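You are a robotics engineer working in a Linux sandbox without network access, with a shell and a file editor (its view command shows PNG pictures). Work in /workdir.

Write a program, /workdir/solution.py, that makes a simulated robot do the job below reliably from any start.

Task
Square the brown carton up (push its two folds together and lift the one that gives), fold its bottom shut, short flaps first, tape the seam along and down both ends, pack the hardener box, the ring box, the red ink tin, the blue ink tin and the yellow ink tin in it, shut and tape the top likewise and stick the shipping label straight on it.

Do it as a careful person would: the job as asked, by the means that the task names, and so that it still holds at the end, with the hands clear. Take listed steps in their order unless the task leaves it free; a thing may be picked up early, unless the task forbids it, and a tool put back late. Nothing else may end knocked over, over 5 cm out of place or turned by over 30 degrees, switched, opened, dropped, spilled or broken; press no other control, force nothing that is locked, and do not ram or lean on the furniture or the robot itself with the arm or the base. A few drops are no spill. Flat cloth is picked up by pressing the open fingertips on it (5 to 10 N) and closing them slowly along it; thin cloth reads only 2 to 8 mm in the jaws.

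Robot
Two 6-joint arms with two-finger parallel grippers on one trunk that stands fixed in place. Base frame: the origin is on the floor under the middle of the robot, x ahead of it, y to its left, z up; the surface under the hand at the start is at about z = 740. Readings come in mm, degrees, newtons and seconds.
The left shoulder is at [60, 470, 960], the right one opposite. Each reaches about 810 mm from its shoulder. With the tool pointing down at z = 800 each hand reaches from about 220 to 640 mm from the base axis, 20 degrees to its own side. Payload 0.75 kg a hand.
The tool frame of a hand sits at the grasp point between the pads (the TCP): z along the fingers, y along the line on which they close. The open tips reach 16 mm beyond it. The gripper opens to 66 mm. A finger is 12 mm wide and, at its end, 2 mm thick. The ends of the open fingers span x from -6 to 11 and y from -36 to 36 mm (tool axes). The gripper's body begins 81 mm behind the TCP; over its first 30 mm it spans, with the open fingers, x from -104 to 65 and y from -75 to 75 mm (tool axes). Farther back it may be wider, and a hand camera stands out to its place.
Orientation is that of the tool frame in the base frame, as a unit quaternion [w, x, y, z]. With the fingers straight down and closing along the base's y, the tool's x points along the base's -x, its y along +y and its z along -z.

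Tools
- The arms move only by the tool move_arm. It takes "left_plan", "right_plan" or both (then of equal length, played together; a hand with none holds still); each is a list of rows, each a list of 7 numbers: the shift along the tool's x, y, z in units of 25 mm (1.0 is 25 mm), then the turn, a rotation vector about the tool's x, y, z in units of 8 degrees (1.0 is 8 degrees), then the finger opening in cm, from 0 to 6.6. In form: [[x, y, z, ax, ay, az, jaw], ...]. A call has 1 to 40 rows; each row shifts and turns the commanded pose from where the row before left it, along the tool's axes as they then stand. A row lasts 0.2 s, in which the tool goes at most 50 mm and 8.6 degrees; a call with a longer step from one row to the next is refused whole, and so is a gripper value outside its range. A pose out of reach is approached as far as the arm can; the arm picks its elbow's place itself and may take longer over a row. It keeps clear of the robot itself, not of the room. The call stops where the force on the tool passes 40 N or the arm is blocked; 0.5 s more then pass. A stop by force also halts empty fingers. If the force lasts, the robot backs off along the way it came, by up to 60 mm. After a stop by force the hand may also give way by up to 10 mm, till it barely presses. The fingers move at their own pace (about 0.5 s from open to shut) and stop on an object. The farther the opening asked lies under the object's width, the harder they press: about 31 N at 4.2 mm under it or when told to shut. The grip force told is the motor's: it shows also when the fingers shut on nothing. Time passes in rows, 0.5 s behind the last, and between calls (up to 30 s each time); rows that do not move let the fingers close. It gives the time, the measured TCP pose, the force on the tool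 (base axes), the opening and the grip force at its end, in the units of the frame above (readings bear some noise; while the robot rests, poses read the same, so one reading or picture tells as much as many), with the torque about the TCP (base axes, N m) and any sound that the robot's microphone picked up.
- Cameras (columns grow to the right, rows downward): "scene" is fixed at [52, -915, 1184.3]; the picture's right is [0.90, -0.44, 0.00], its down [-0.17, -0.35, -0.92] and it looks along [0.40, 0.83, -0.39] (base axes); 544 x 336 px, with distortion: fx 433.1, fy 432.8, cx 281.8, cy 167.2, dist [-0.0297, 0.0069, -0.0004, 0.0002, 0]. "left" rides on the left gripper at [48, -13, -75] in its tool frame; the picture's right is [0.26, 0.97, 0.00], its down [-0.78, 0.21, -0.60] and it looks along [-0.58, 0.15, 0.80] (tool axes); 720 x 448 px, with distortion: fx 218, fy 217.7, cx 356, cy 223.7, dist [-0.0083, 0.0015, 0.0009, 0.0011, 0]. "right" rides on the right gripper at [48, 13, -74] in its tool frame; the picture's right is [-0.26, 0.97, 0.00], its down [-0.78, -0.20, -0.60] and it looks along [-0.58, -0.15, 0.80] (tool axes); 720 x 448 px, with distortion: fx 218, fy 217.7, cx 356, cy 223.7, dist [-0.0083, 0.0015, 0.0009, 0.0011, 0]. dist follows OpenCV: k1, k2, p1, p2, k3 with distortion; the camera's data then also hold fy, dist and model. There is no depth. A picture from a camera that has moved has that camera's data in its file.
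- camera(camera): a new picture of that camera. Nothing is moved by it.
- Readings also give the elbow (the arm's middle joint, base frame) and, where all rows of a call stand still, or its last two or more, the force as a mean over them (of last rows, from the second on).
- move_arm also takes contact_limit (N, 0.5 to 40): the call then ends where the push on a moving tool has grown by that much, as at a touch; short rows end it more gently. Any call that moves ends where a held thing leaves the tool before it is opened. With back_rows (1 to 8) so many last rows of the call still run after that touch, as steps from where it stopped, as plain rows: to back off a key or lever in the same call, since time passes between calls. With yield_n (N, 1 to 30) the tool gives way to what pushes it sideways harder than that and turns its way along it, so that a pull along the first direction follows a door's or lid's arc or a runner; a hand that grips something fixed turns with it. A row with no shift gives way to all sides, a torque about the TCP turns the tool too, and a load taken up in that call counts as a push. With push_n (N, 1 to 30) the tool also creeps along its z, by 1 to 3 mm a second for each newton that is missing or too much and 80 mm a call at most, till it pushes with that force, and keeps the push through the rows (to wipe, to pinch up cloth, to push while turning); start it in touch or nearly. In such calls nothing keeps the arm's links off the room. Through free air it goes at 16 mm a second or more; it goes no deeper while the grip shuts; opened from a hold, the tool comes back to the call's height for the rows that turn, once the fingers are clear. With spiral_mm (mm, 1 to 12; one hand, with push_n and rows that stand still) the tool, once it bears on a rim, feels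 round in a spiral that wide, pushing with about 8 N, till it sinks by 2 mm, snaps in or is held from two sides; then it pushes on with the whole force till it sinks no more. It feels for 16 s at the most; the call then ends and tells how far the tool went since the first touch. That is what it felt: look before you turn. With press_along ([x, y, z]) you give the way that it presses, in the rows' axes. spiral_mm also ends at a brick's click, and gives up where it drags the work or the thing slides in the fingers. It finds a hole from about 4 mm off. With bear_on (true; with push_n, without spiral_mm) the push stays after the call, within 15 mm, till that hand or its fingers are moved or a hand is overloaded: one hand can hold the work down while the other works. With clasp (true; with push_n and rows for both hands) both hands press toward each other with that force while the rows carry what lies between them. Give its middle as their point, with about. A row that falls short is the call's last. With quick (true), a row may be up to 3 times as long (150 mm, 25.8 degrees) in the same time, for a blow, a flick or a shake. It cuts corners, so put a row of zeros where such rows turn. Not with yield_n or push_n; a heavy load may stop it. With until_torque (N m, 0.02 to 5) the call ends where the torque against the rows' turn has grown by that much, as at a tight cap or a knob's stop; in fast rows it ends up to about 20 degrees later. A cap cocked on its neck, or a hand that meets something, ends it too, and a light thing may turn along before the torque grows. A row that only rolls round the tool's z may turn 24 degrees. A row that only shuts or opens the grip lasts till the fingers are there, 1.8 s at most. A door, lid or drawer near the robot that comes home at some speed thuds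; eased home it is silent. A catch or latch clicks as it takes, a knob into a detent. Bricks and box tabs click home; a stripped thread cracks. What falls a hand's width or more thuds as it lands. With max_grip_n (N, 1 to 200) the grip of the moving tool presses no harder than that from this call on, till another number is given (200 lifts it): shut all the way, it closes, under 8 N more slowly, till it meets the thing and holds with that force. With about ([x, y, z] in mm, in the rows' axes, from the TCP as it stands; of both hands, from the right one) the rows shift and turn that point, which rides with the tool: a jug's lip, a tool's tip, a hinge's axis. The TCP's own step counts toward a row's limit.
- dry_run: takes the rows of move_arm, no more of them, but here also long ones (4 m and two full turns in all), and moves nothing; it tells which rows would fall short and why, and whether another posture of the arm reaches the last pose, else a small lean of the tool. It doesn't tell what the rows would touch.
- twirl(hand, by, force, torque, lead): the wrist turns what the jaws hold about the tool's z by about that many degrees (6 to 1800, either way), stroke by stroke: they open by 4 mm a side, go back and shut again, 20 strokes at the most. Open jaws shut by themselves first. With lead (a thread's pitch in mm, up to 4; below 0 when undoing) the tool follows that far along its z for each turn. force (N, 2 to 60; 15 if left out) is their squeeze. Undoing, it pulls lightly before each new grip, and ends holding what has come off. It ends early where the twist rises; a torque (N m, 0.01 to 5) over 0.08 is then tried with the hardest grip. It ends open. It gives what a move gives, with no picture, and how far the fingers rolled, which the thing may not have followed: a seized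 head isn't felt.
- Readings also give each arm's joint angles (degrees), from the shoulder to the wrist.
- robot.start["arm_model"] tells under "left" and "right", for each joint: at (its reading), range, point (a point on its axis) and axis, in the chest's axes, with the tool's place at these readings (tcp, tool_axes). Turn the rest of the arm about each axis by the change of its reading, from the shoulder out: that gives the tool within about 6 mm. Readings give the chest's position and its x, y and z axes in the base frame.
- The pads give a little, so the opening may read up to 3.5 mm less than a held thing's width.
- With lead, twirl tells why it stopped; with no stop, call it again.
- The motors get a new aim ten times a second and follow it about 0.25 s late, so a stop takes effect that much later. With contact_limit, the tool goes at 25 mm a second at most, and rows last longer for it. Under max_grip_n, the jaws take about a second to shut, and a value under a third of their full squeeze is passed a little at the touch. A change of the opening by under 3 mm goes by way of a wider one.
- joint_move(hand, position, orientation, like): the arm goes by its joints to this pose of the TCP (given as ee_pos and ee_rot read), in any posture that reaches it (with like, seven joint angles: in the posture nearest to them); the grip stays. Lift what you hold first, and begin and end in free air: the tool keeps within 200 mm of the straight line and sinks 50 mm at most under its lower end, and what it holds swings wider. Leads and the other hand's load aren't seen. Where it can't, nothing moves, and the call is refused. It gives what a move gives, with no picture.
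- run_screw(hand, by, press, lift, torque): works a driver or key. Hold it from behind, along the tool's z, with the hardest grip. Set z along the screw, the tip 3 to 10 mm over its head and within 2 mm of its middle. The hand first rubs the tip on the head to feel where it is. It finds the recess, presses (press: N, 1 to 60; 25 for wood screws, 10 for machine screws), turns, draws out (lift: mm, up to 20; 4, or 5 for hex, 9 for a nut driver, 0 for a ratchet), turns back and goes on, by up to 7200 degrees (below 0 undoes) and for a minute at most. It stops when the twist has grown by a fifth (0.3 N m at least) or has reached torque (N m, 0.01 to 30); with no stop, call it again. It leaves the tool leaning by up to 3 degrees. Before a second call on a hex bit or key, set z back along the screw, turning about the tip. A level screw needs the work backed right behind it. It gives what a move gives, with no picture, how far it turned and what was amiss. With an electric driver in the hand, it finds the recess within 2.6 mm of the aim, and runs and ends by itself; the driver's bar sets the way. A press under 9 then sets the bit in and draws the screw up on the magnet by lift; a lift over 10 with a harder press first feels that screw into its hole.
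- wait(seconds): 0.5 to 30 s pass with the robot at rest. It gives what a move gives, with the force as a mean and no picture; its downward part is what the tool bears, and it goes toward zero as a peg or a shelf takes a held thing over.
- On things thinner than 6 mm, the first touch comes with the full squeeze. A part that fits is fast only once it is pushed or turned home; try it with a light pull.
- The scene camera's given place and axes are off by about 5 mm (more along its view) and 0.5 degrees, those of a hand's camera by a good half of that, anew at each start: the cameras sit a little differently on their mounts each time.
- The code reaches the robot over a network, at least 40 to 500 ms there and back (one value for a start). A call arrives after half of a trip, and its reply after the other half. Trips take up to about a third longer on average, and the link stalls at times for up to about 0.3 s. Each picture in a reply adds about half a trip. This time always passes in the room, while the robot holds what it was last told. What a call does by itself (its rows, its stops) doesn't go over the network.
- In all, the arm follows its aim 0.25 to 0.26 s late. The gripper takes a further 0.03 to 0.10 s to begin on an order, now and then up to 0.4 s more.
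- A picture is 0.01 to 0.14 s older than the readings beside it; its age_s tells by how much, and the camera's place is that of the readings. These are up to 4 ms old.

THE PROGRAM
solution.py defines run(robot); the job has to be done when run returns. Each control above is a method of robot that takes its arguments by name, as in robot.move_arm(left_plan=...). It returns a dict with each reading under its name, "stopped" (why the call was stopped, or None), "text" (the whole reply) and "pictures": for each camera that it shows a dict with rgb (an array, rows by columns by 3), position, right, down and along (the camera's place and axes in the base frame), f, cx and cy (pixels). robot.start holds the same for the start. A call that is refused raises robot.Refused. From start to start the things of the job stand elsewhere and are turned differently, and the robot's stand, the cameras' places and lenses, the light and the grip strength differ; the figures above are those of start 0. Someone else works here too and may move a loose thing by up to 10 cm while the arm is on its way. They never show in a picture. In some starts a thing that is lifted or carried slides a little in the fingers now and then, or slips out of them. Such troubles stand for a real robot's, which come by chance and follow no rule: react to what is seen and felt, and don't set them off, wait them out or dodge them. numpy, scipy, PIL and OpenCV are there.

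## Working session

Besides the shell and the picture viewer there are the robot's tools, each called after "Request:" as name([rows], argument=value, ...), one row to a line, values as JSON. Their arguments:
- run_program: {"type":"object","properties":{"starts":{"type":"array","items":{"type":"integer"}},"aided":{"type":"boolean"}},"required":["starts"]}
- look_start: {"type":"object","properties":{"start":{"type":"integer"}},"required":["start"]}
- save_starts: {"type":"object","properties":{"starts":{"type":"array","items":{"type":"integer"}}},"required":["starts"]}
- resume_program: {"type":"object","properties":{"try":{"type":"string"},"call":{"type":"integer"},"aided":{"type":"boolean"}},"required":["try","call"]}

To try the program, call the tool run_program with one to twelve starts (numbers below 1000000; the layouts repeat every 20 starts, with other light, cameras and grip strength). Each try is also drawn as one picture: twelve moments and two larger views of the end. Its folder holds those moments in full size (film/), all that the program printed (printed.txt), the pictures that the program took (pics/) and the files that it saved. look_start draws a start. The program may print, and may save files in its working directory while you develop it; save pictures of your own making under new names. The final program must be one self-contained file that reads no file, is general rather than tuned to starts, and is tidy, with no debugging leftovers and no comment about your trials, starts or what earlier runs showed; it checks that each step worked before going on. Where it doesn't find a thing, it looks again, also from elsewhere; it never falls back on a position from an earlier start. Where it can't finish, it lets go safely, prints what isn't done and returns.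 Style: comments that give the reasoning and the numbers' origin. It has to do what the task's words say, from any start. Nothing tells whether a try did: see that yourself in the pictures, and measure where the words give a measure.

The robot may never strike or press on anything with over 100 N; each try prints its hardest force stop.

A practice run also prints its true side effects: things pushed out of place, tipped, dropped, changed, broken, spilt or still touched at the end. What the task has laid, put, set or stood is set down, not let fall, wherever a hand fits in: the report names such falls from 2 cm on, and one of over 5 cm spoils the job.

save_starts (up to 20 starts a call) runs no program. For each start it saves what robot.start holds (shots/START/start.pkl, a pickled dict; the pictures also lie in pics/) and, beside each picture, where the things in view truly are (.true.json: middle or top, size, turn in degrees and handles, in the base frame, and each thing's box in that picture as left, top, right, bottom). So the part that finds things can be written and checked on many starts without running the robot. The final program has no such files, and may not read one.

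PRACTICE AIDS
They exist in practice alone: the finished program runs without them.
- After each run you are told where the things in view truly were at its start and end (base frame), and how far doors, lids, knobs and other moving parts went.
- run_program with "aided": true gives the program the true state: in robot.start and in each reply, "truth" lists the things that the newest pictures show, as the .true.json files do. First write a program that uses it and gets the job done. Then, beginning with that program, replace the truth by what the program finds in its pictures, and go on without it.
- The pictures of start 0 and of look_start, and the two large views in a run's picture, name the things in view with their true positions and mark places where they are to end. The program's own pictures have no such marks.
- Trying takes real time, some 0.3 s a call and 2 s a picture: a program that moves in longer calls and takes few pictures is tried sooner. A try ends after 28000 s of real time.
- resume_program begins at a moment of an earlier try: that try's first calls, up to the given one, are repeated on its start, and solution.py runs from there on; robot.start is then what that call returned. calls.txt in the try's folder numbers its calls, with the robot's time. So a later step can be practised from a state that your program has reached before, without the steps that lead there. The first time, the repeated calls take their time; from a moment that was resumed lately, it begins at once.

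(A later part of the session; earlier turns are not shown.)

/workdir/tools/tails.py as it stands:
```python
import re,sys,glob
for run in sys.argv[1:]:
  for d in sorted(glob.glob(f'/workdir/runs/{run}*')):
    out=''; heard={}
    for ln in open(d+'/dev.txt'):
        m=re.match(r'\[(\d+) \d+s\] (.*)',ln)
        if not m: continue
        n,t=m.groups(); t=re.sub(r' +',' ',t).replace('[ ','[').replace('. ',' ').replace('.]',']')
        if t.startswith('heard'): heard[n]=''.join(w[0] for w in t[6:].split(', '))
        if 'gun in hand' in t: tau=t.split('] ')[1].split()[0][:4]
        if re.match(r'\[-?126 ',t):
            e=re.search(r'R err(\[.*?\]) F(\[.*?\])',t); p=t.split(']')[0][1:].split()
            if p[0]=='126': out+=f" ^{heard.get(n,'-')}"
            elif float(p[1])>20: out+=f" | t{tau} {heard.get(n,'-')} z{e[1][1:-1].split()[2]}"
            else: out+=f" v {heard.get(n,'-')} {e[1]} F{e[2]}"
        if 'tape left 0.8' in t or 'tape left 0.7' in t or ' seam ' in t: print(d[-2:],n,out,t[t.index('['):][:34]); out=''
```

Request:
run_program(starts=[40,41,42,43,44,45,46,47,48,49,50,54])

```text
start 40: the program ran to its end; ended at 1065 s after 641 calls; force stops 0; side effects: none; picture: runs/088_start40/film.png
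truly, at the start (base frame, mm): brown carton middle [351.0, -196.0, 742.0], turned -81.0 degrees; hardener box middle [546.0, 180.0, 756.0], turned 146.0 degrees; brown carton inside top [307.0, -203.0, 823.0], turned -81.0 degrees; ring box middle [474.0, -13.0, 752.0], turned -91.0 degrees; ink tin middle [317.0, -1.0, 760.0], turned 49.0 degrees; ink tin middle [433.0, 123.0, 760.0], turned 107.0 degrees; ink tin middle [365.0, 266.0, 760.0], turned -114.0 degrees; shipping label middle [560.0, 13.0, 815.0], turned -89.0 degrees; brown carton back top flap middle [466.0, -340.0, 751.0], turned to 0.0 degrees (shut 90.0, open 0.0); brown carton back wall middle [376.0, -354.0, 751.0], turned to 178.0 degrees (shut 90.0, open 0.0); brown carton front top flap middle [442.0, -182.0, 742.0], turned to 0.0 degrees (shut 90.0, open 0.0); brown carton right top flap middle [467.0, -370.0, 745.0], turned to -0.0 degrees (shut 90.0, open 0.0); brown carton left top flap middle [433.0, -153.0, 748.0], turned to 0.0 degrees (shut 90.0, open 0.0); brown carton right wall middle [381.0, -384.0, 745.0], turned to 2.0 degrees (shut 90.0, open 0.0); brown carton left wall middle [347.0, -166.0, 748.0], turned to 2.0 degrees (shut 90.0, open 0.0); brown carton back bottom flap middle [286.0, -368.0, 751.0], turned to 0.0 degrees (shut 90.0, open 0.0)
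truly, at the end (base frame, mm): brown carton middle [334.0, -178.0, 792.0], turned 150.0 degrees; shipping label middle [394.0, -72.0, 845.0], turned -120.0 degrees; brown carton front top flap middle [355.0, -143.0, 843.0], turned to 90.3 degrees (shut 90.0, open 0.0); brown carton left top flap middle [437.0, -143.0, 839.0], turned to 90.5 degrees (shut 90.0, open 0.0); brown carton right top flap middle [313.0, -71.0, 837.0], turned to 93.2 degrees (shut 90.0, open 0.0); brown carton back top flap middle [395.0, -71.0, 843.0], turned to 90.3 degrees (shut 90.0, open 0.0); brown carton right wall middle [278.0, -51.0, 792.0], turned to 89.7 degrees (shut 90.0, open 0.0); brown carton left wall middle [472.0, -163.0, 792.0], turned to 89.7 degrees (shut 90.0, open 0.0); brown carton back wall middle [416.0, -36.0, 792.0], turned to 90.3 degrees (shut 90.0, open 0.0); brown carton front bottom flap middle [355.0, -143.0, 742.0], turned to 90.0 degrees (shut 90.0, open 0.0); label feeder middle [586.0, 14.0, 777.0], turned -89.0 degrees
truly, parts that move: brown carton back top flap turns from 90 (shut) to 0 (open) degrees: 0 at the start, -54.1 to 90.5 on the way, 90.3 at the end; brown carton back wall turns from 90 (shut) to 0 (open) degrees: 178 at the start, 45 to 178 on the way, 90.3 at the end; brown carton front top flap turns from 90 (shut) to 0 (open) degrees: 0 at the start, -51.9 to 90.5 on the way, 90.3 at the end; brown carton right top flap turns from 90 (shut) to 0 (open) degrees: -0 at the start, -0 to 162.3 on the way, 93.2 at the end; brown carton left top flap turns from 90 (shut) to 0 (open) degrees: 0 at the start, 0 to 146.1 on the way, 90.5 at the end; brown carton right wall turns from 90 (shut) to 0 (open) degrees: 2 at the start, 2 to 135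 on the way, 89.7 at the end; brown carton left wall turns from 90 (shut) to 0 (open) degrees: 2 at the start, 2 to 114.5 on the way, 89.7 at the end; brown carton back bottom flap turns from 90 (shut) to 0 (open) degrees: 0 at the start, -1.5 to 90.8 on the way, 90.1 at the end
done

start 41: the program ran to its end; ended at 1056 s after 615 calls; force stops 0; side effects: none; picture: runs/088_start41/film.png
truly, at the start (base frame, mm): brown carton middle [470.0, -99.0, 742.0], turned -68.0 degrees; hardener box middle [440.0, 151.0, 756.0], turned 86.0 degrees; brown carton inside top [429.0, -115.0, 823.0], turned -68.0 degrees; ring box middle [560.0, 288.0, 752.0], turned -149.0 degrees; ink tin middle [316.0, 87.0, 760.0], turned 7.0 degrees; ink tin middle [337.0, 169.0, 760.0], turned -21.0 degrees; ink tin middle [353.0, 308.0, 760.0], turned 129.0 degrees; shipping label middle [599.0, 119.0, 815.0], turned -73.0 degrees; label feeder middle [624.0, 127.0, 777.0], turned -73.0 degrees; brown carton left bottom flap middle [378.0, -103.0, 748.0], turned to 0.0 degrees (shut 90.0, open 0.0); brown carton front bottom flap middle [385.0, -132.0, 742.0], turned to 0.0 degrees (shut 90.0, open 0.0); brown carton left wall middle [459.0, -71.0, 748.0], turned to 2.0 degrees (shut 90.0, open 0.0); brown carton left top flap middle [540.0, -38.0, 748.0], turned to 0.0 degrees (shut 90.0, open 0.0); brown carton back bottom flap middle [444.0, -281.0, 751.0], turned to 0.0 degrees (shut 90.0, open 0.0); brown carton front top flap middle [555.0, -65.0, 742.0], turned to 0.0 degrees (shut 90.0, open 0.0); brown carton right bottom flap middle [459.0, -308.0, 745.0], turned to -0.0 degrees (shut 90.0, open 0.0)
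truly, at the end (base frame, mm): brown carton middle [333.0, -155.0, 792.0], turned 152.0 degrees; shipping label middle [391.0, -43.0, 845.0], turned -117.0 degrees; brown carton front top flap middle [352.0, -119.0, 843.0], turned to 90.4 degrees (shut 90.0, open 0.0); brown carton left top flap middle [434.0, -116.0, 838.0], turned to 91.2 degrees (shut 90.0, open 0.0); brown carton right top flap middle [308.0, -49.0, 836.0], turned to 94.2 degrees (shut 90.0, open 0.0); brown carton back top flap middle [390.0, -46.0, 843.0], turned to 90.4 degrees (shut 90.0, open 0.0); brown carton left wall middle [470.0, -135.0, 792.0], turned to 89.9 degrees (shut 90.0, open 0.0); brown carton right wall middle [272.0, -30.0, 792.0], turned to 89.9 degrees (shut 90.0, open 0.0); brown carton back wall middle [409.0, -10.0, 792.0], turned to 90.1 degrees (shut 90.0, open 0.0); red tape gun middle [486.0, -455.0, 769.0], turned 14.0 degrees
truly, parts that move: brown carton left bottom flap turns from 90 (shut) to 0 (open) degrees: 0 at the start, 0 to 164.9 on the way, 89.8 at the end; brown carton front bottom flap turns from 90 (shut) to 0 (open) degrees: 0 at the start, -1.5 to 90.7 on the way, 90 at the end; brown carton left wall turns from 90 (shut) to 0 (open) degrees: 2 at the start, 2 to 135 on the way, 89.9 at the end; brown carton left top flap turns from 90 (shut) to 0 (open) degrees: 0 at the start, 0 to 146.1 on the way, 91.2 at the end; brown carton back bottom flap turns from 90 (shut) to 0 (open) degrees: 0 at the start, -1.5 to 90.7 on the way, 90.1 at the end; brown carton front top flap turns from 90 (shut) to 0 (open) degrees: 0 at the start, -54.2 to 90.6 on the way, 90.4 at the end; brown carton right bottom flap turns from 90 (shut) to 0 (open) degrees: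 -0 at the start, -0 to 162.7 on the way, 89.8 at the end; brown carton back wall turns from 90 (shut) to 0 (open) degrees: 178 at the start, 45 to 178 on the way, 90.1 at the end
done

start 42: the program ran to its end; ended at 1105 s after 611 calls; force stops 0; side effects: none; picture: runs/088_start42/film.png
truly, at the start (base frame, mm): brown carton middle [348.0, -116.0, 742.0], turned -93.0 degrees; hardener box middle [376.0, 312.0, 756.0], turned 22.0 degrees; brown carton inside top [304.0, -114.0, 823.0], turned -93.0 degrees; ring box middle [407.0, 53.0, 752.0], turned -162.0 degrees; ink tin middle [279.0, 57.0, 760.0], turned -16.0 degrees; ink tin middle [353.0, 161.0, 760.0], turned 30.0 degrees; ink tin middle [432.0, 135.0, 760.0], turned 3.0 degrees; shipping label middle [522.0, 93.0, 815.0], turned -105.0 degrees; brown carton left wall middle [350.0, -86.0, 748.0], turned to 2.0 degrees (shut 90.0, open 0.0); brown carton left bottom flap middle [263.0, -82.0, 748.0], turned to 0.0 degrees (shut 90.0, open 0.0); brown carton front bottom flap middle [257.0, -112.0, 742.0], turned to 0.0 degrees (shut 90.0, open 0.0); brown carton left top flap middle [437.0, -90.0, 748.0], turned to 0.0 degrees (shut 90.0, open 0.0); brown carton front top flap middle [440.0, -120.0, 742.0], turned to 0.0 degrees (shut 90.0, open 0.0); brown carton back wall middle [341.0, -276.0, 751.0], turned to 178.0 degrees (shut 90.0, open 0.0); brown carton back bottom flap middle [250.0, -272.0, 751.0], turned to 0.0 degrees (shut 90.0, open 0.0); brown carton back top flap middle [432.0, -280.0, 751.0], turned to 0.0 degrees (shut 90.0, open 0.0)
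truly, at the end (base frame, mm): brown carton middle [325.0, -166.0, 792.0], turned 151.0 degrees; shipping label middle [383.0, -56.0, 845.0], turned -120.0 degrees; brown carton front top flap middle [345.0, -130.0, 843.0], turned to 90.4 degrees (shut 90.0, open 0.0); brown carton left top flap middle [427.0, -129.0, 838.0], turned to 92.1 degrees (shut 90.0, open 0.0); brown carton back top flap middle [385.0, -59.0, 843.0], turned to 90.4 degrees (shut 90.0, open 0.0); brown carton right top flap middle [303.0, -60.0, 835.0], turned to 96.2 degrees (shut 90.0, open 0.0); brown carton left wall middle [462.0, -149.0, 792.0], turned to 90.1 degrees (shut 90.0, open 0.0); brown carton right wall middle [268.0, -40.0, 792.0], turned to 90.1 degrees (shut 90.0, open 0.0); brown carton back wall middle [405.0, -23.0, 792.0], turned to 89.9 degrees (shut 90.0, open 0.0); label feeder middle [547.0, 87.0, 777.0], turned -105.0 degrees; red tape gun middle [439.0, -463.0, 769.0], turned 14.0 degrees
truly, parts that move: brown carton left wall turns from 90 (shut) to 0 (open) degrees: 2 at the start, 2 to 135 on the way, 90.1 at the end; brown carton left bottom flap turns from 90 (shut) to 0 (open) degrees: 0 at the start, 0 to 164.4 on the way, 89.7 at the end; brown carton front bottom flap turns from 90 (shut) to 0 (open) degrees: 0 at the start, -0.4 to 90.7 on the way, 90 at the end; brown carton left top flap turns from 90 (shut) to 0 (open) degrees: 0 at the start, 0 to 146.3 on the way, 92.1 at the end; brown carton front top flap turns from 90 (shut) to 0 (open) degrees: 0 at the start, -52.8 to 90.7 on the way, 90.4 at the end; brown carton back wall turns from 90 (shut) to 0 (open) degrees: 178 at the start, 45 to 178 on the way, 89.9 at the end; brown carton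 back bottom flap turns from 90 (shut) to 0 (open) degrees: 0 at the start, -0.3 to 90.7 on the way, 90.3 at the end; brown carton back top flap turns from 90 (shut) to 0 (open) degrees: 0 at the start, -52.9 to 90.7 on the way, 90.4 at the end
done

start 43: the program ran to its end; ended at 1087 s after 628 calls; force stops 0; side effects: none; picture: runs/088_start43/film.png
truly, at the start (base frame, mm): brown carton middle [387.0, -225.0, 742.0], turned -77.0 degrees; hardener box middle [424.0, 220.0, 756.0], turned 122.0 degrees; brown carton inside top [344.0, -235.0, 823.0], turned -77.0 degrees; ring box middle [447.0, -31.0, 752.0], turned -15.0 degrees; ink tin middle [331.0, -44.0, 760.0], turned -61.0 degrees; ink tin middle [311.0, 72.0, 760.0], turned -17.0 degrees; ink tin middle [397.0, 89.0, 760.0], turned -13.0 degrees; shipping label middle [556.0, 157.0, 815.0], turned -74.0 degrees; brown carton back wall middle [424.0, -381.0, 751.0], turned to 178.0 degrees (shut 90.0, open 0.0); brown carton left wall middle [381.0, -196.0, 748.0], turned to 2.0 degrees (shut 90.0, open 0.0); brown carton back top flap middle [513.0, -360.0, 751.0], turned to 0.0 degrees (shut 90.0, open 0.0); brown carton front top flap middle [476.0, -204.0, 742.0], turned to 0.0 degrees (shut 90.0, open 0.0); brown carton left top flap middle [466.0, -176.0, 748.0], turned to 0.0 degrees (shut 90.0, open 0.0); brown carton right wall middle [431.0, -410.0, 745.0], turned to 2.0 degrees (shut 90.0, open 0.0); brown carton back bottom flap middle [335.0, -402.0, 751.0], turned to 0.0 degrees (shut 90.0, open 0.0); brown carton front bottom flap middle [299.0, -246.0, 742.0], turned to 0.0 degrees (shut 90.0, open 0.0)
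truly, at the end (base frame, mm): brown carton middle [330.0, -164.0, 792.0], turned 150.0 degrees; shipping label middle [389.0, -54.0, 845.0], turned -120.0 degrees; brown carton front top flap middle [350.0, -128.0, 843.0], turned to 90.3 degrees (shut 90.0, open 0.0); brown carton left top flap middle [431.0, -128.0, 838.0], turned to 91.5 degrees (shut 90.0, open 0.0); brown carton back top flap middle [388.0, -55.0, 843.0], turned to 90.4 degrees (shut 90.0, open 0.0); brown carton right top flap middle [307.0, -56.0, 833.0], turned to 99.1 degrees (shut 90.0, open 0.0); brown carton left wall middle [466.0, -147.0, 792.0], turned to 88.6 degrees (shut 90.0, open 0.0); brown carton right wall middle [272.0, -36.0, 792.0], turned to 88.6 degrees (shut 90.0, open 0.0); brown carton back wall middle [408.0, -20.0, 792.0], turned to 91.4 degrees (shut 90.0, open 0.0); brown carton front bottom flap middle [350.0, -128.0, 742.0], turned to 90.0 degrees (shut 90.0, open 0.0); label feeder middle [581.0, 164.0, 777.0], turned -74.0 degrees; carton leaflet middle [703.0, -211.0, 873.0], turned -96.0 degrees
truly, parts that move: brown carton back wall turns from 90 (shut) to 0 (open) degrees: 178 at the start, 45 to 178 on the way, 91.4 at the end; brown carton left wall turns from 90 (shut) to 0 (open) degrees: 2 at the start, 2 to 135 on the way, 88.6 at the end; brown carton back top flap turns from 90 (shut) to 0 (open) degrees: 0 at the start, -54.3 to 90.6 on the way, 90.4 at the end; brown carton front top flap turns from 90 (shut) to 0 (open) degrees: 0 at the start, -54.4 to 90.4 on the way, 90.3 at the end; brown carton left top flap turns from 90 (shut) to 0 (open) degrees: 0 at the start, 0 to 146.3 on the way, 91.5 at the end; brown carton right wall turns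 from 90 (shut) to 0 (open) degrees: 2 at the start, 2 to 135 on the way, 88.6 at the end; brown carton back bottom flap turns from 90 (shut) to 0 (open) degrees: 0 at the start, -1.5 to 90.5 on the way, 90 at the end; brown carton front bottom flap turns from 90 (shut) to 0 (open) degrees: 0 at the start, -1.5 to 90.6 on the way, 90 at the end
done

start 44: the program ran to its end; ended at 1033 s after 628 calls; force stops 1, the hardest at 40 N; side effects: none; picture: runs/088_start44/film.png
truly, at the start (base frame, mm): brown carton middle [380.0, -120.0, 742.0], turned -90.0 degrees; hardener box middle [410.0, 270.0, 756.0], turned -79.0 degrees; brown carton inside top [335.0, -120.0, 823.0], turned -90.0 degrees; ring box middle [417.0, 52.0, 752.0], turned -160.0 degrees; ink tin middle [311.0, 64.0, 760.0], turned -128.0 degrees; ink tin middle [278.0, 140.0, 760.0], turned -2.0 degrees; ink tin middle [495.0, 233.0, 760.0], turned 157.0 degrees; shipping label middle [520.0, 110.0, 815.0], turned -90.0 degrees; label feeder middle [546.0, 110.0, 777.0], turned -90.0 degrees; brown carton left bottom flap middle [293.0, -90.0, 748.0], turned to 0.0 degrees (shut 90.0, open 0.0); brown carton front bottom flap middle [289.0, -120.0, 742.0], turned to 0.0 degrees (shut 90.0, open 0.0); brown carton left wall middle [380.0, -90.0, 748.0], turned to 2.0 degrees (shut 90.0, open 0.0); brown carton left top flap middle [467.0, -90.0, 748.0], turned to 0.0 degrees (shut 90.0, open 0.0); brown carton back bottom flap middle [289.0, -280.0, 751.0], turned to 0.0 degrees (shut 90.0, open 0.0); brown carton front top flap middle [471.0, -120.0, 742.0], turned to 0.0 degrees (shut 90.0, open 0.0); brown carton back wall middle [380.0, -280.0, 751.0],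 turned to 178.0 degrees (shut 90.0, open 0.0)
truly, at the end (base frame, mm): brown carton middle [328.0, -155.0, 792.0], turned 152.0 degrees; shipping label middle [384.0, -48.0, 845.0], turned -119.0 degrees; brown carton front top flap middle [347.0, -119.0, 843.0], turned to 90.5 degrees (shut 90.0, open 0.0); brown carton left top flap middle [429.0, -116.0, 836.0], turned to 94.1 degrees (shut 90.0, open 0.0); brown carton right top flap middle [303.0, -49.0, 835.0], turned to 96.3 degrees (shut 90.0, open 0.0); brown carton back top flap middle [385.0, -46.0, 843.0], turned to 90.6 degrees (shut 90.0, open 0.0); brown carton left wall middle [465.0, -135.0, 792.0], turned to 89.6 degrees (shut 90.0, open 0.0); brown carton right wall middle [267.0, -30.0, 792.0], turned to 89.6 degrees (shut 90.0, open 0.0); brown carton back wall middle [404.0, -10.0, 792.0], turned to 90.4 degrees (shut 90.0, open 0.0); brown carton front bottom flap middle [347.0, -119.0, 742.0], turned to 90.0 degrees (shut 90.0, open 0.0); label feeder middle [546.0, 110.0, 777.0], turned -90.0 degrees
truly, parts that move: brown carton left bottom flap turns from 90 (shut) to 0 (open) degrees: 0 at the start, 0 to 165.6 on the way, 89.8 at the end; brown carton front bottom flap turns from 90 (shut) to 0 (open) degrees: 0 at the start, 0 to 90.7 on the way, 90 at the end; brown carton left wall turns from 90 (shut) to 0 (open) degrees: 2 at the start, 2 to 135 on the way, 89.6 at the end; brown carton left top flap turns from 90 (shut) to 0 (open) degrees: 0 at the start, 0 to 157.1 on the way, 94.1 at the end; brown carton back bottom flap turns from 90 (shut) to 0 (open) degrees: 0 at the start, 0 to 90.8 on the way, 90 at the end; brown carton front top flap turns from 90 (shut) to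 0 (open) degrees: 0 at the start, -55.8 to 90.7 on the way, 90.5 at the end; brown carton back wall turns from 90 (shut) to 0 (open) degrees: 178 at the start, 45 to 178 on the way, 90.4 at the end; brown carton back top flap turns from 90 (shut) to 0 (open) degrees: 0 at the start, -54.1 to 90.7 on the way, 90.6 at the end
done

start 45: the program ran to its end; ended at 1312 s after 748 calls; force stops 0; side effects: none; picture: runs/088_start45/film.png
truly, at the start (base frame, mm): brown carton middle [418.0, -175.0, 742.0], turned -86.0 degrees; hardener box middle [475.0, 177.0, 756.0], turned 3.0 degrees; brown carton inside top [374.0, -178.0, 823.0], turned -86.0 degrees; ring box middle [422.0, 48.0, 752.0], turned 141.0 degrees; ink tin middle [396.0, 284.0, 760.0], turned 80.0 degrees; ink tin middle [320.0, 50.0, 760.0], turned -17.0 degrees; ink tin middle [317.0, 174.0, 760.0], turned 1.0 degrees; shipping label middle [601.0, 44.0, 815.0], turned -56.0 degrees; brown carton left bottom flap middle [329.0, -151.0, 748.0], turned to 0.0 degrees (shut 90.0, open 0.0); brown carton front bottom flap middle [327.0, -181.0, 742.0], turned to 0.0 degrees (shut 90.0, open 0.0); brown carton left wall middle [416.0, -145.0, 748.0], turned to 2.0 degrees (shut 90.0, open 0.0); brown carton back bottom flap middle [338.0, -341.0, 751.0], turned to 0.0 degrees (shut 90.0, open 0.0); brown carton left top flap middle [503.0, -139.0, 748.0], turned to 0.0 degrees (shut 90.0, open 0.0); brown carton back wall middle [429.0, -334.0, 751.0], turned to 178.0 degrees (shut 90.0, open 0.0); brown carton right bottom flap middle [344.0, -371.0, 745.0], turned to -0.0 degrees (shut 90.0, open 0.0); brown carton front top flap middle [509.0, -169.0, 742.0],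 turned to 0.0 degrees (shut 90.0, open 0.0)
truly, at the end (base frame, mm): brown carton middle [330.0, -163.0, 792.0], turned 152.0 degrees; shipping label middle [383.0, -54.0, 845.0], turned -118.0 degrees; brown carton front top flap middle [350.0, -127.0, 843.0], turned to 90.3 degrees (shut 90.0, open 0.0); brown carton left top flap middle [430.0, -125.0, 837.0], turned to 93.2 degrees (shut 90.0, open 0.0); brown carton right top flap middle [305.0, -56.0, 836.0], turned to 94.0 degrees (shut 90.0, open 0.0); brown carton back top flap middle [386.0, -53.0, 843.0], turned to 90.5 degrees (shut 90.0, open 0.0); brown carton right wall middle [269.0, -38.0, 792.0], turned to 88.8 degrees (shut 90.0, open 0.0); brown carton back wall middle [405.0, -17.0, 792.0], turned to 91.2 degrees (shut 90.0, open 0.0); brown carton left wall middle [466.0, -143.0, 792.0], turned to 88.8 degrees (shut 90.0, open 0.0)
truly, parts that move: brown carton left bottom flap turns from 90 (shut) to 0 (open) degrees: 0 at the start, 0 to 166.6 on the way, 89.7 at the end; brown carton front bottom flap turns from 90 (shut) to 0 (open) degrees: 0 at the start, -1.5 to 90.6 on the way, 90 at the end; brown carton left wall turns from 90 (shut) to 0 (open) degrees: 2 at the start, 2 to 113.7 on the way, 88.8 at the end; brown carton back bottom flap turns from 90 (shut) to 0 (open) degrees: 0 at the start, -1.5 to 90.5 on the way, 90 at the end; brown carton left top flap turns from 90 (shut) to 0 (open) degrees: 0 at the start, 0 to 161.5 on the way, 93.2 at the end; brown carton back wall turns from 90 (shut) to 0 (open) degrees: 178 at the start, 45 to 178 on the way, 91.2 at the end; brown carton right bottom flap turns from 90 (shut) to 0 (open) degrees: -0 at the start, -0 to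 163.1 on the way, 89.7 at the end; brown carton front top flap turns from 90 (shut) to 0 (open) degrees: 0 at the start, -54 to 90.5 on the way, 90.3 at the end
Trouble: an arm was stopped on its way (stopped in row 26 (right hand): the held thing left the tool; the commanded pose is now the measured one).
Trouble: an arm was stopped on its way (stopped in row 30 (right hand): the held thing left the tool; the commanded pose is now the measured one).
done

start 46: the program ran to its end; ended at 1026 s after 619 calls; force stops 0; side effects: none; picture: runs/088_start46/film.png
truly, at the start (base frame, mm): brown carton middle [382.0, -168.0, 742.0], turned -93.0 degrees; hardener box middle [512.0, 222.0, 756.0], turned -172.0 degrees; brown carton inside top [337.0, -166.0, 823.0], turned -93.0 degrees; ring box middle [400.0, 57.0, 752.0], turned 172.0 degrees; ink tin middle [279.0, 18.0, 760.0], turned 4.0 degrees; ink tin middle [373.0, 180.0, 760.0], turned 121.0 degrees; ink tin middle [268.0, 118.0, 760.0], turned -4.0 degrees; shipping label middle [555.0, 69.0, 815.0], turned -83.0 degrees; brown carton left bottom flap middle [296.0, -134.0, 748.0], turned to 0.0 degrees (shut 90.0, open 0.0); brown carton left wall middle [383.0, -138.0, 748.0], turned to 2.0 degrees (shut 90.0, open 0.0); brown carton front bottom flap middle [291.0, -164.0, 742.0], turned to 0.0 degrees (shut 90.0, open 0.0); brown carton left top flap middle [471.0, -142.0, 748.0], turned to 0.0 degrees (shut 90.0, open 0.0); brown carton front top flap middle [473.0, -172.0, 742.0], turned to 0.0 degrees (shut 90.0, open 0.0); brown carton back bottom flap middle [283.0, -323.0, 751.0], turned to 0.0 degrees (shut 90.0, open 0.0); brown carton back wall middle [374.0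, -328.0, 751.0], turned to 178.0 degrees (shut 90.0, open 0.0); brown carton back top flap middle [466.0, -332.0, 751.0], turned to 0.0 degrees (shut 90.0, open 0.0)
truly, at the end (base frame, mm): brown carton middle [333.0, -174.0, 792.0], turned 149.0 degrees; shipping label middle [396.0, -67.0, 845.0], turned -121.0 degrees; brown carton front top flap middle [354.0, -139.0, 843.0], turned to 90.5 degrees (shut 90.0, open 0.0); brown carton left top flap middle [436.0, -140.0, 837.0], turned to 92.8 degrees (shut 90.0, open 0.0); brown carton right top flap middle [313.0, -67.0, 834.0], turned to 97.4 degrees (shut 90.0, open 0.0); brown carton back top flap middle [395.0, -68.0, 843.0], turned to 90.5 degrees (shut 90.0, open 0.0); brown carton left wall middle [471.0, -161.0, 792.0], turned to 89.7 degrees (shut 90.0, open 0.0); brown carton right wall middle [279.0, -46.0, 792.0], turned to 89.7 degrees (shut 90.0, open 0.0); brown carton back wall middle [416.0, -33.0, 792.0], turned to 90.3 degrees (shut 90.0, open 0.0); label feeder middle [581.0, 72.0, 777.0], turned -83.0 degrees
truly, parts that move: brown carton left bottom flap turns from 90 (shut) to 0 (open) degrees: 0 at the start, 0 to 165.2 on the way, 89.8 at the end; brown carton left wall turns from 90 (shut) to 0 (open) degrees: 2 at the start, 2 to 135 on the way, 89.7 at the end; brown carton front bottom flap turns from 90 (shut) to 0 (open) degrees: 0 at the start, -0.5 to 90.7 on the way, 90 at the end; brown carton left top flap turns from 90 (shut) to 0 (open) degrees: 0 at the start, 0 to 146.2 on the way, 92.8 at the end; brown carton front top flap turns from 90 (shut) to 0 (open) degrees: 0 at the start, -55 to 90.7 on the way, 90.5 at the end; brown carton back bottom flap turns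 from 90 (shut) to 0 (open) degrees: 0 at the start, -0.4 to 90.8 on the way, 90 at the end; brown carton back wall turns from 90 (shut) to 0 (open) degrees: 178 at the start, 45 to 178 on the way, 90.3 at the end; brown carton back top flap turns from 90 (shut) to 0 (open) degrees: 0 at the start, -54.4 to 90.7 on the way, 90.5 at the end
done

start 47: the program ran to its end; ended at 1305 s after 682 calls; force stops 0; side effects: none; picture: runs/088_start47/film.png
truly, at the start (base frame, mm): brown carton middle [289.0, -204.0, 742.0], turned -62.0 degrees; hardener box middle [343.0, 114.0, 756.0], turned -18.0 degrees; brown carton inside top [250.0, -225.0, 823.0], turned -62.0 degrees; ring box middle [349.0, 8.0, 752.0], turned 50.0 degrees; ink tin middle [244.0, 2.0, 760.0], turned -32.0 degrees; ink tin middle [232.0, 141.0, 760.0], turned -4.0 degrees; ink tin middle [460.0, 165.0, 760.0], turned 34.0 degrees; shipping label middle [513.0, 25.0, 815.0], turned -104.0 degrees; brown carton back top flap middle [444.0, -304.0, 751.0], turned to 0.0 degrees (shut 90.0, open 0.0); brown carton back wall middle [363.0, -346.0, 751.0], turned to 178.0 degrees (shut 90.0, open 0.0); brown carton front top flap middle [370.0, -162.0, 742.0], turned to 0.0 degrees (shut 90.0, open 0.0); brown carton left top flap middle [352.0, -137.0, 748.0], turned to 0.0 degrees (shut 90.0, open 0.0); brown carton left wall middle [275.0, -178.0, 748.0], turned to 2.0 degrees (shut 90.0, open 0.0); brown carton back bottom flap middle [282.0, -389.0, 751.0], turned to 0.0 degrees (shut 90.0, open 0.0); label feeder middle [538.0, 18.0, 777.0], turned -104.0 degrees; brown carton front bottom flap middle [208.0, -247.0, 742.0], turned to 0.0 degrees (shut 90.0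, open 0.0)
truly, at the end (base frame, mm): brown carton middle [328.0, -156.0, 792.0], turned 167.0 degrees; shipping label middle [353.0, -37.0, 845.0], turned -103.0 degrees; brown carton front top flap middle [337.0, -117.0, 843.0], turned to 90.2 degrees (shut 90.0, open 0.0); brown carton left top flap middle [415.0, -93.0, 839.0], turned to 90.0 degrees (shut 90.0, open 0.0); brown carton back top flap middle [355.0, -36.0, 843.0], turned to 90.3 degrees (shut 90.0, open 0.0); brown carton right top flap middle [277.0, -60.0, 839.0], turned to 90.6 degrees (shut 90.0, open 0.0); brown carton left wall middle [455.0, -102.0, 792.0], turned to 89.5 degrees (shut 90.0, open 0.0); brown carton back wall middle [364.0, 3.0, 792.0], turned to 90.5 degrees (shut 90.0, open 0.0); brown carton right wall middle [237.0, -51.0, 792.0], turned to 89.5 degrees (shut 90.0, open 0.0); label feeder middle [540.0, 16.0, 777.0], turned -102.0 degrees
truly, parts that move: brown carton back top flap turns from 90 (shut) to 0 (open) degrees: 0 at the start, -55 to 90.4 on the way, 90.3 at the end; brown carton back wall turns from 90 (shut) to 0 (open) degrees: 178 at the start, 45 to 178 on the way, 90.5 at the end; brown carton front top flap turns from 90 (shut) to 0 (open) degrees: 0 at the start, -54.9 to 90.4 on the way, 90.2 at the end; brown carton left top flap turns from 90 (shut) to 0 (open) degrees: 0 at the start, 0 to 146.1 on the way, 90 at the end; brown carton left wall turns from 90 (shut) to 0 (open) degrees: 2 at the start, 2 to 115.4 on the way, 89.5 at the end; brown carton back bottom flap turns from 90 (shut) to 0 (open) degrees: 0 at the start, -1.5 to 90.8 on the way, 90 at the end; brown carton front bottom flap turns from 90 (shut) to 0 (open) degrees: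 0 at the start, -1.4 to 90.7 on the way, 90 at the end; brown carton left bottom flap turns from 90 (shut) to 0 (open) degrees: 0 at the start, 0 to 163.9 on the way, 89.8 at the end
Trouble: an arm was stopped on its way (stopped in row 16 (right hand): the held thing left the tool; the commanded pose is now the measured one).
done

start 48: the program ran to its end; ended at 1003 s after 639 calls; force stops 0; side effects: none; picture: runs/088_start48/film.png
truly, at the start (base frame, mm): brown carton middle [446.0, -192.0, 742.0], turned -73.0 degrees; hardener box middle [358.0, 187.0, 756.0], turned 148.0 degrees; brown carton inside top [404.0, -206.0, 823.0], turned -73.0 degrees; ring box middle [403.0, -2.0, 752.0], turned 42.0 degrees; ink tin middle [298.0, 9.0, 760.0], turned -1.0 degrees; ink tin middle [330.0, 94.0, 760.0], turned -4.0 degrees; ink tin middle [418.0, 90.0, 760.0], turned -13.0 degrees; shipping label middle [601.0, 41.0, 815.0], turned -124.0 degrees; brown carton left bottom flap middle [354.0, -190.0, 748.0], turned to 0.0 degrees (shut 90.0, open 0.0); brown carton front bottom flap middle [359.0, -220.0, 742.0], turned to 0.0 degrees (shut 90.0, open 0.0); brown carton left wall middle [437.0, -164.0, 748.0], turned to 2.0 degrees (shut 90.0, open 0.0); brown carton back bottom flap middle [407.0, -372.0, 751.0], turned to 0.0 degrees (shut 90.0, open 0.0); brown carton left top flap middle [521.0, -137.0, 748.0], turned to 0.0 degrees (shut 90.0, open 0.0); brown carton back wall middle [494.0, -345.0, 751.0], turned to 178.0 degrees (shut 90.0, open 0.0); brown carton front top flap middle [533.0, -165.0, 742.0], turned to 0.0 degrees (shut 90.0, open 0.0); brown carton right bottom flap middle [420.0, -400.0, 745.0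], turned to -0.0 degrees (shut 90.0, open 0.0)
truly, at the end (base frame, mm): brown carton middle [334.0, -145.0, 792.0], turned 152.0 degrees; shipping label middle [389.0, -37.0, 845.0], turned -118.0 degrees; brown carton front top flap middle [353.0, -109.0, 843.0], turned to 90.3 degrees (shut 90.0, open 0.0); brown carton left top flap middle [434.0, -106.0, 839.0], turned to 90.7 degrees (shut 90.0, open 0.0); brown carton right top flap middle [309.0, -38.0, 836.0], turned to 93.9 degrees (shut 90.0, open 0.0); brown carton back top flap middle [390.0, -35.0, 843.0], turned to 90.3 degrees (shut 90.0, open 0.0); brown carton left wall middle [470.0, -125.0, 792.0], turned to 89.4 degrees (shut 90.0, open 0.0); brown carton right wall middle [273.0, -19.0, 792.0], turned to 89.4 degrees (shut 90.0, open 0.0); brown carton back wall middle [410.0, 1.0, 792.0], turned to 90.6 degrees (shut 90.0, open 0.0)
truly, parts that move: brown carton left bottom flap turns from 90 (shut) to 0 (open) degrees: 0 at the start, 0 to 164.9 on the way, 89.8 at the end; brown carton front bottom flap turns from 90 (shut) to 0 (open) degrees: 0 at the start, -1.4 to 90.6 on the way, 90 at the end; brown carton left wall turns from 90 (shut) to 0 (open) degrees: 2 at the start, 2 to 135 on the way, 89.4 at the end; brown carton back bottom flap turns from 90 (shut) to 0 (open) degrees: 0 at the start, -0.8 to 90.7 on the way, 90.1 at the end; brown carton left top flap turns from 90 (shut) to 0 (open) degrees: 0 at the start, 0 to 146 on the way, 90.7 at the end; brown carton back wall turns from 90 (shut) to 0 (open) degrees: 178 at the start, 45 to 178 on the way, 90.6 at the end; brown carton front top flap turns from 90 (shut) to 0 (open) degrees: 0 at the start, -54.1 to 90.5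 on the way, 90.3 at the end; brown carton right bottom flap turns from 90 (shut) to 0 (open) degrees: -0 at the start, -0 to 163.7 on the way, 89.8 at the end
done

start 49: the program ran to its end; ended at 1100 s after 587 calls; force stops 0; side effects: none; picture: runs/088_start49/film.png
truly, at the start (base frame, mm): brown carton middle [299.0, -110.0, 742.0], turned -63.0 degrees; hardener box middle [356.0, 300.0, 756.0], turned -37.0 degrees; brown carton inside top [260.0, -130.0, 823.0], turned -63.0 degrees; ring box middle [347.0, 77.0, 752.0], turned 174.0 degrees; ink tin middle [247.0, 113.0, 760.0], turned 109.0 degrees; ink tin middle [393.0, 165.0, 760.0], turned 10.0 degrees; ink tin middle [236.0, 284.0, 760.0], turned -17.0 degrees; shipping label middle [474.0, 207.0, 815.0], turned -89.0 degrees; label feeder middle [500.0, 208.0, 777.0], turned -89.0 degrees; brown carton left wall middle [286.0, -83.0, 748.0], turned to 2.0 degrees (shut 90.0, open 0.0); brown carton left bottom flap middle [208.0, -123.0, 748.0], turned to 0.0 degrees (shut 90.0, open 0.0); brown carton left top flap middle [364.0, -44.0, 748.0], turned to 0.0 degrees (shut 90.0, open 0.0); brown carton front bottom flap middle [218.0, -152.0, 742.0], turned to 0.0 degrees (shut 90.0, open 0.0); brown carton front top flap middle [381.0, -69.0, 742.0], turned to 0.0 degrees (shut 90.0, open 0.0); brown carton back wall middle [372.0, -253.0, 751.0], turned to 178.0 degrees (shut 90.0, open 0.0); brown carton back bottom flap middle [290.0, -294.0, 751.0], turned to 0.0 degrees (shut 90.0, open 0.0)
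truly, at the end (base frame, mm): brown carton middle [305.0, -159.0, 792.0], turned 145.0 degrees; shipping label middle [372.0, -56.0, 845.0], turned -125.0 degrees; brown carton front top flap middle [328.0, -125.0, 843.0], turned to 90.5 degrees (shut 90.0, open 0.0); brown carton left top flap middle [410.0, -133.0, 837.0], turned to 93.1 degrees (shut 90.0, open 0.0); brown carton back top flap middle [376.0, -58.0, 843.0], turned to 90.5 degrees (shut 90.0, open 0.0); brown carton right top flap middle [293.0, -51.0, 834.0], turned to 96.9 degrees (shut 90.0, open 0.0); brown carton left wall middle [443.0, -156.0, 792.0], turned to 90.1 degrees (shut 90.0, open 0.0); brown carton right wall middle [261.0, -27.0, 792.0], turned to 90.1 degrees (shut 90.0, open 0.0); brown carton back wall middle [399.0, -25.0, 792.0], turned to 89.9 degrees (shut 90.0, open 0.0); label feeder middle [500.0, 208.0, 777.0], turned -89.0 degrees; carton leaflet middle [646.0, -95.0, 873.0], turned -94.0 degrees
truly, parts that move: brown carton left wall turns from 90 (shut) to 0 (open) degrees: 2 at the start, 2 to 135 on the way, 90.1 at the end; brown carton left bottom flap turns from 90 (shut) to 0 (open) degrees: 0 at the start, 0 to 165.4 on the way, 89.8 at the end; brown carton left top flap turns from 90 (shut) to 0 (open) degrees: 0 at the start, 0 to 146.2 on the way, 93.1 at the end; brown carton front bottom flap turns from 90 (shut) to 0 (open) degrees: 0 at the start, -0.2 to 90.7 on the way, 90 at the end; brown carton front top flap turns from 90 (shut) to 0 (open) degrees: 0 at the start, -54.8 to 90.7 on the way, 90.5 at the end; brown carton back wall turns from 90 (shut) to 0 (open) degrees: 178 at the start, 45 to 178 on the way, 89.9 at the end; brown carton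 back bottom flap turns from 90 (shut) to 0 (open) degrees: 0 at the start, -0.1 to 90.8 on the way, 90 at the end; brown carton back top flap turns from 90 (shut) to 0 (open) degrees: -0 at the start, -51.1 to 90.7 on the way, 90.5 at the end
done

start 50: the program ran to its end; ended at 1094 s after 632 calls; force stops 0; side effects: none; picture: runs/088_start50/film.png
truly, at the start (base frame, mm): brown carton middle [330.0, -170.0, 742.0], turned -90.0 degrees; hardener box middle [348.0, 116.0, 756.0], turned -146.0 degrees; brown carton inside top [285.0, -170.0, 823.0], turned -90.0 degrees; ring box middle [369.0, 6.0, 752.0], turned 91.0 degrees; ink tin middle [268.0, -17.0, 760.0], turned 133.0 degrees; ink tin middle [274.0, 257.0, 760.0], turned -174.0 degrees; ink tin middle [398.0, 222.0, 760.0], turned 64.0 degrees; shipping label middle [470.0, 60.0, 815.0], turned -90.0 degrees; label feeder middle [496.0, 60.0, 777.0], turned -90.0 degrees; brown carton back top flap middle [421.0, -330.0, 751.0], turned to 0.0 degrees (shut 90.0, open 0.0); brown carton front top flap middle [421.0, -170.0, 742.0], turned to 0.0 degrees (shut 90.0, open 0.0); brown carton left top flap middle [417.0, -140.0, 748.0], turned to 0.0 degrees (shut 90.0, open 0.0); brown carton back wall middle [330.0, -330.0, 751.0], turned to 178.0 degrees (shut 90.0, open 0.0); brown carton left wall middle [330.0, -140.0, 748.0], turned to 2.0 degrees (shut 90.0, open 0.0); brown carton right top flap middle [417.0, -360.0, 745.0], turned to -0.0 degrees (shut 90.0, open 0.0); brown carton right wall middle [330.0, -360.0, 745.0], turned to 2.0 degrees (shut 90.0, open 0.0)
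truly, at the end (base frame, mm): brown carton middle [349.0, -174.0, 792.0], turned 151.0 degrees; shipping label middle [406.0, -66.0, 845.0], turned -120.0 degrees; brown carton front top flap middle [369.0, -138.0, 843.0], turned to 90.2 degrees (shut 90.0, open 0.0); brown carton left top flap middle [449.0, -137.0, 839.0], turned to 90.0 degrees (shut 90.0, open 0.0); brown carton right top flap middle [326.0, -66.0, 836.0], turned to 94.6 degrees (shut 90.0, open 0.0); brown carton back top flap middle [406.0, -65.0, 843.0], turned to 90.3 degrees (shut 90.0, open 0.0); brown carton right wall middle [290.0, -47.0, 792.0], turned to 88.5 degrees (shut 90.0, open 0.0); brown carton left wall middle [485.0, -156.0, 792.0], turned to 88.5 degrees (shut 90.0, open 0.0); brown carton back wall middle [426.0, -29.0, 792.0], turned to 91.5 degrees (shut 90.0, open 0.0); label feeder middle [496.0, 60.0, 777.0], turned -90.0 degrees; brown carton front bottom flap middle [369.0, -138.0, 742.0], turned to 90.0 degrees (shut 90.0, open 0.0)
truly, parts that move: brown carton back top flap turns from 90 (shut) to 0 (open) degrees: 0 at the start, -54.9 to 90.5 on the way, 90.3 at the end; brown carton front top flap turns from 90 (shut) to 0 (open) degrees: 0 at the start, -53.1 to 90.4 on the way, 90.2 at the end; brown carton left top flap turns from 90 (shut) to 0 (open) degrees: 0 at the start, 0 to 146.4 on the way, 90 at the end; brown carton back wall turns from 90 (shut) to 0 (open) degrees: 178 at the start, 45 to 178 on the way, 91.5 at the end; brown carton left wall turns from 90 (shut) to 0 (open) degrees: 2 at the start, 2 to 135 on the way, 88.5 at the end; brown carton right top flap turns from 90 (shut) to 0 (open) degrees: -0 at the start, -0 to 162.3 on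 the way, 94.6 at the end; brown carton right wall turns from 90 (shut) to 0 (open) degrees: 2 at the start, 2 to 135 on the way, 88.5 at the end; brown carton left bottom flap turns from 90 (shut) to 0 (open) degrees: 0 at the start, 0 to 165.4 on the way, 89.7 at the end
Trouble: an arm was stopped on its way (stopped in row 26 (right hand): the held thing left the tool; the commanded pose is now the measured one).
done

start 54: the program ran to its end; ended at 1017 s after 600 calls; force stops 0; side effects: none; picture: runs/088_start54/film.png
truly, at the start (base frame, mm): brown carton middle [430.0, -120.0, 742.0], turned -90.0 degrees; hardener box middle [532.0, 246.0, 756.0], turned 84.0 degrees; brown carton inside top [385.0, -120.0, 823.0], turned -90.0 degrees; ring box middle [452.0, 120.0, 752.0], turned -109.0 degrees; ink tin middle [364.0, 134.0, 760.0], turned 41.0 degrees; ink tin middle [356.0, 317.0, 760.0], turned -73.0 degrees; ink tin middle [320.0, 224.0, 760.0], turned -2.0 degrees; shipping label middle [570.0, 110.0, 815.0], turned -90.0 degrees; brown carton left bottom flap middle [343.0, -90.0, 748.0], turned to 0.0 degrees (shut 90.0, open 0.0); brown carton front bottom flap middle [339.0, -120.0, 742.0], turned to 0.0 degrees (shut 90.0, open 0.0); brown carton left wall middle [430.0, -90.0, 748.0], turned to 2.0 degrees (shut 90.0, open 0.0); label feeder middle [596.0, 110.0, 777.0], turned -90.0 degrees; brown carton left top flap middle [517.0, -90.0, 748.0], turned to 0.0 degrees (shut 90.0, open 0.0); brown carton front top flap middle [521.0, -120.0, 742.0], turned to 0.0 degrees (shut 90.0, open 0.0); brown carton back bottom flap middle [339.0, -280.0, 751.0], turned to 0.0 degrees (shut 90.0, open 0.0); brown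 carton back wall middle [430.0, -280.0, 751.0], turned to 178.0 degrees (shut 90.0, open 0.0)
truly, at the end (base frame, mm): brown carton middle [329.0, -165.0, 792.0], turned 151.0 degrees; shipping label middle [389.0, -59.0, 845.0], turned -119.0 degrees; brown carton front top flap middle [349.0, -130.0, 843.0], turned to 90.4 degrees (shut 90.0, open 0.0); brown carton left top flap middle [432.0, -129.0, 838.0], turned to 91.8 degrees (shut 90.0, open 0.0); brown carton right top flap middle [307.0, -60.0, 834.0], turned to 96.9 degrees (shut 90.0, open 0.0); brown carton back top flap middle [391.0, -59.0, 843.0], turned to 90.4 degrees (shut 90.0, open 0.0); brown carton right wall middle [272.0, -40.0, 792.0], turned to 90.8 degrees (shut 90.0, open 0.0); brown carton left wall middle [467.0, -149.0, 792.0], turned to 90.8 degrees (shut 90.0, open 0.0); brown carton back wall middle [411.0, -24.0, 792.0], turned to 89.2 degrees (shut 90.0, open 0.0); label feeder middle [596.0, 110.0, 777.0], turned -90.0 degrees
truly, parts that move: brown carton left bottom flap turns from 90 (shut) to 0 (open) degrees: 0 at the start, 0 to 167.4 on the way, 89.8 at the end; brown carton front bottom flap turns from 90 (shut) to 0 (open) degrees: 0 at the start, -1.5 to 90.6 on the way, 90 at the end; brown carton left wall turns from 90 (shut) to 0 (open) degrees: 2 at the start, 2 to 135 on the way, 90.8 at the end; brown carton left top flap turns from 90 (shut) to 0 (open) degrees: 0 at the start, 0 to 146.1 on the way, 91.8 at the end; brown carton front top flap turns from 90 (shut) to 0 (open) degrees: 0 at the start, -56.3 to 90.6 on the way, 90.4 at the end; brown carton back bottom flap turns from 90 (shut) to 0 (open) degrees: 0 at the start, -1.5 to 90.6 on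 the way, 90 at the end; brown carton back wall turns from 90 (shut) to 0 (open) degrees: 178 at the start, 45 to 178 on the way, 89.2 at the end; brown carton back top flap turns from 90 (shut) to 0 (open) degrees: 0 at the start, -54.3 to 90.5 on the way, 90.4 at the end
done
```

```bash
cd /workdir && cp -r src keep/src_088; python3 tools/tails.py 088 | cut -c1-170; grep -h -B7 -A5 "force on the tool" runs/088_start44/dev.txt | cut -c1-170; grep -H -E "closer|tape aside" runs/088_start*/dev.txt | awk '{printf "%s %s %s; ", substr($1,15,2), $(NF-1), $NF}' | cut -c1-1500
```

```text
40 283  ^r ^rr | t52.1 r z-2.2 v r [-0.6 -1.2 -0.7] F[-7 3 -0] [47 39 22 10 36 56 15 46 28 57]
40 592  ^rsr ^srr | t52.4 r z-0.5 v rsr [0.1 0 0.3] F[-5 5 -2] [40 30 27 20 26 39 30 33 21 32]
41 256  ^r ^rr | t57.2 r z-0.7 v rr [0.2 -0.2 0.3] F[-5 3 -2] [65 59 58 52 47 49 50 47 53 48]
41 568  ^r ^rr | t58.1 r z-1.1 v rrsr [1 -0.5 0.2] F[-5 3 -2] [61 59 52 48 51 54 52 49 51 53]
42 274  ^r ^rr | t56.1 r z2.6 v rr [0.8 -0.8 4.8] F[-5 3 -2] [53 49 53 51 49 47 51 55 52 57]
42 561  ^r ^rr | t60.2 r z-1.7 v rrsr [1.9 0.3 0.4] F[-5 3 -2] [49 50 45 40 26 19 19 23 23 24]
43 274  ^r ^rr | t46.0 r z1.3 v rr [0.1 -0.7 3 ] F[-6 4 -2] [43 42 45 39 40 46 40 50 42 41]
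43 577  ^r ^rr | t47.3 r z1.1 v rrsr [-0.5 1.2 1.5] F[-5 2 -2] [41 47 39 43 34 48 46 33 34 34]
44 290  ^r ^rr | t47.7 r z-0.9 v - [2.7 -0.9 1.1] F[-5 2 -2] | t47.7 - z3.3 v r [4.3 -0.5 5.7] F[-6 3 -1] [53 59 47 41 49 48 43 46 57 34]
44 577  ^rsr ^srr | t51.3 r z-3.9 v rsr [1 0.8 -0.8] F[-6 3 -2] [51 56 41 21 22 25 17 19 21 20]
45 345  ^r ^rr | t44.7 r z1.2 v r [1.7 -0.3 2 ] F[-5 3 -1] [47 43 37 39 39 52 41 40 38 44]
45 696  ^r ^rr | t53.2 r z-0.4 v rsr [-1.6 -0.8 1.2] F[-7 3 -1] [57 44 42 45 45 43 45 47 43 33]
46 286  ^r ^rr | t48.8 r z-0.3 v r [1.5 -0.1 0.5] F[-5 3 -1] [62 51 51 54 45 49 51 52 48 51]
46 570  ^rsr ^srrr | t46.2 r z0.3 v rsr [0.8 0.8 1.5] F[-5 2 -2] [38 35 24 18 19 17 21 20 14 14]
47 306  ^- ^r ^- ^r | t53.1 r z0.7 v r [2.2 -0.7 2.5] F[-5 2 -1] [64 53 57 53 47 36 53 45 40 55]
47 629  ^rsr ^srrr | t57.0 r z-5.1 v rsr [-1.3 2.1 7.1] F[-8 1 5] [70 58 53 44 45 38 25 20 18 6]
48 292  ^r ^rr | t48.9 r z2.1 v rr [0.8 -0.4 2.9] F[-5 3 -2] [57 53 49 50 43 52 30 41 38 47]
48 587  ^rsr ^srrr | t53.4 r z1.1 v rrsr [-0.1 0.3 1.6] F[-6 3 -2] [43 50 42 48 43 41 41 42 41 34]
49 258  ^r ^rr | t50.8 r z2.6 v rr [0.8 0 3.2] F[-5 3 -2] [40 37 36 36 24 27 26 28 25 25]
49 544  ^r ^srrr | t56.7 r z-3.2 v rsr [-0.4 -0.6 -0.3] F[-7 5 -2] [18 15 17 18 20 25 29 35 36 37]
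50 290  ^r ^rr | t46.9 r z0.2 v rr [0.9 -0.3 -0.1] F[-6 4 -2] [57 58 55 56 54 51 52 48 49 43]
50 582  ^rsr ^srrr | t47.6 r z-1.5 v rrsr [2.4 -0.8 -1.6] F[-5 3 -1] [18 16 17 16 16 15 16 15 14 15]
54 241  ^r ^rr | t54.7 r z-4.4 v rr [0.5 1.4 -2.8] F[-4 2 -2] [53 44 41 42 42 40 41 39 45 42]
54 549  ^rsr ^srr | t50.4 r z-0 v rrsr [2.3 -0.3 1.4] F[-5 2 -2] [55 47 53 46 43 47 44 46 36 49]
[268 428s] heard rip
[268 428s] [-126.  -21.   34.]: L err[ 0.6 -1.2 -0.6] F[ 1. -0. 15.] w66 R err[ 4.3 -0.5  5.7] F[-6.  3. -1.] w24
[269 429s] [-128.  -21.   34.]: L err[ 0.5 -1.2 -0.6] F[ 0.  0. 15.] w66 R err[ 7.  -1.1 -0.7] F[-1.  4. -6.] w23
[270 435s] heard snap
[270 435s] [-186.  119.   80.]: L err[ 0.5 -1.2 -0.6] F[ 0.  1. 16.] w66 R err[-3.7 -5.5 10.8] F[-0. -7. -8.] w22
[277 455s]  . gun in hand 0.89 [-212.1   33.6   14.4] 53.24 [140.5  31.4 160.2] [-4.3 -6.4  0.3]
[279 460s] gun down: L err[3.1 0.3 1.8] F[ 3. -2. -0.] w66 R err[7.2 6.7 0.9] F[-7.  1. 17.] w22
[280 461s] stopped: stopped in row 1 (right hand): the force on the tool passed its limit at 40 N (the readings are from after the stop); the commanded pose is now the me
[283 463s]  . tape gun 0.71 [ 6.8 10.9  0. ]
[283 463s]  . look 18.92 [ 60. -13. 103.   2.  50.  -3.]
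[283 463s]  . look 19.40 [ 10. -11.  99.  40.  86.  97.]
[288 469s]  . carton 0.90 [356. -89. -29.  -0.  90.  90.  85.  88.]
[288 469s] seen: L err[-3.   4.5  2.5] F[ 2. -4.  2.] w66 R err[ 1.6 -5.9  3.5] F[-0. -1. -2.] w66
40 closer 17.67; 40 47 -1.00; 40 47 -5.00; 40 47 2.00; 40 43 -2.00; 41 closer 19.37; 41 48 -2.50; 41 48 1.50; 41 47 2.00; 41 42 -2.50; 42 closer 19.32; 42 48 -3.50; 42 47 3.00; 42 48 -0.50; 42 46 -4.50; 43 closer 19.68; 43 48 -4.50; 43 47 5.00; 43 47 -1.00; 43 43 -1.00; 44 closer 17.54; 44 48 -5.50; 44 48 -0.50; 44 47 -2.00; 44 49 -4.00; 45 closer 18.93; 45 48 -5.50; 45 48 -0.50; 45 48 -0.50; 45 48 -1.50; 46 closer 19.32; 46 47 -4.00; 46 38 -2.47; 46 48 -0.50; 46 44 -2.50; 47 closer 19.76; 47 48 -7.50; 47 47 -4.00; 47 47 -2.00; 47 49 -3.00; 48 closer 17.31; 48 48 -7.50; 48 50 5.50; 48 48 -1.50; 48 49 -2.00; 49 closer 20.59; 49 47 -3.00; 49 44 6.50; 49 47 1.00; 49 43 -6.00; 50 closer 18.48; 50 48 -5.50; 50 46 -0.50; 50 47 -2.00; 50 44 0.55; 54 closer 20.02; 54 48 -5.50; 54 46 -3.50; 54 47 0.00; 54 47 0.00; 
```

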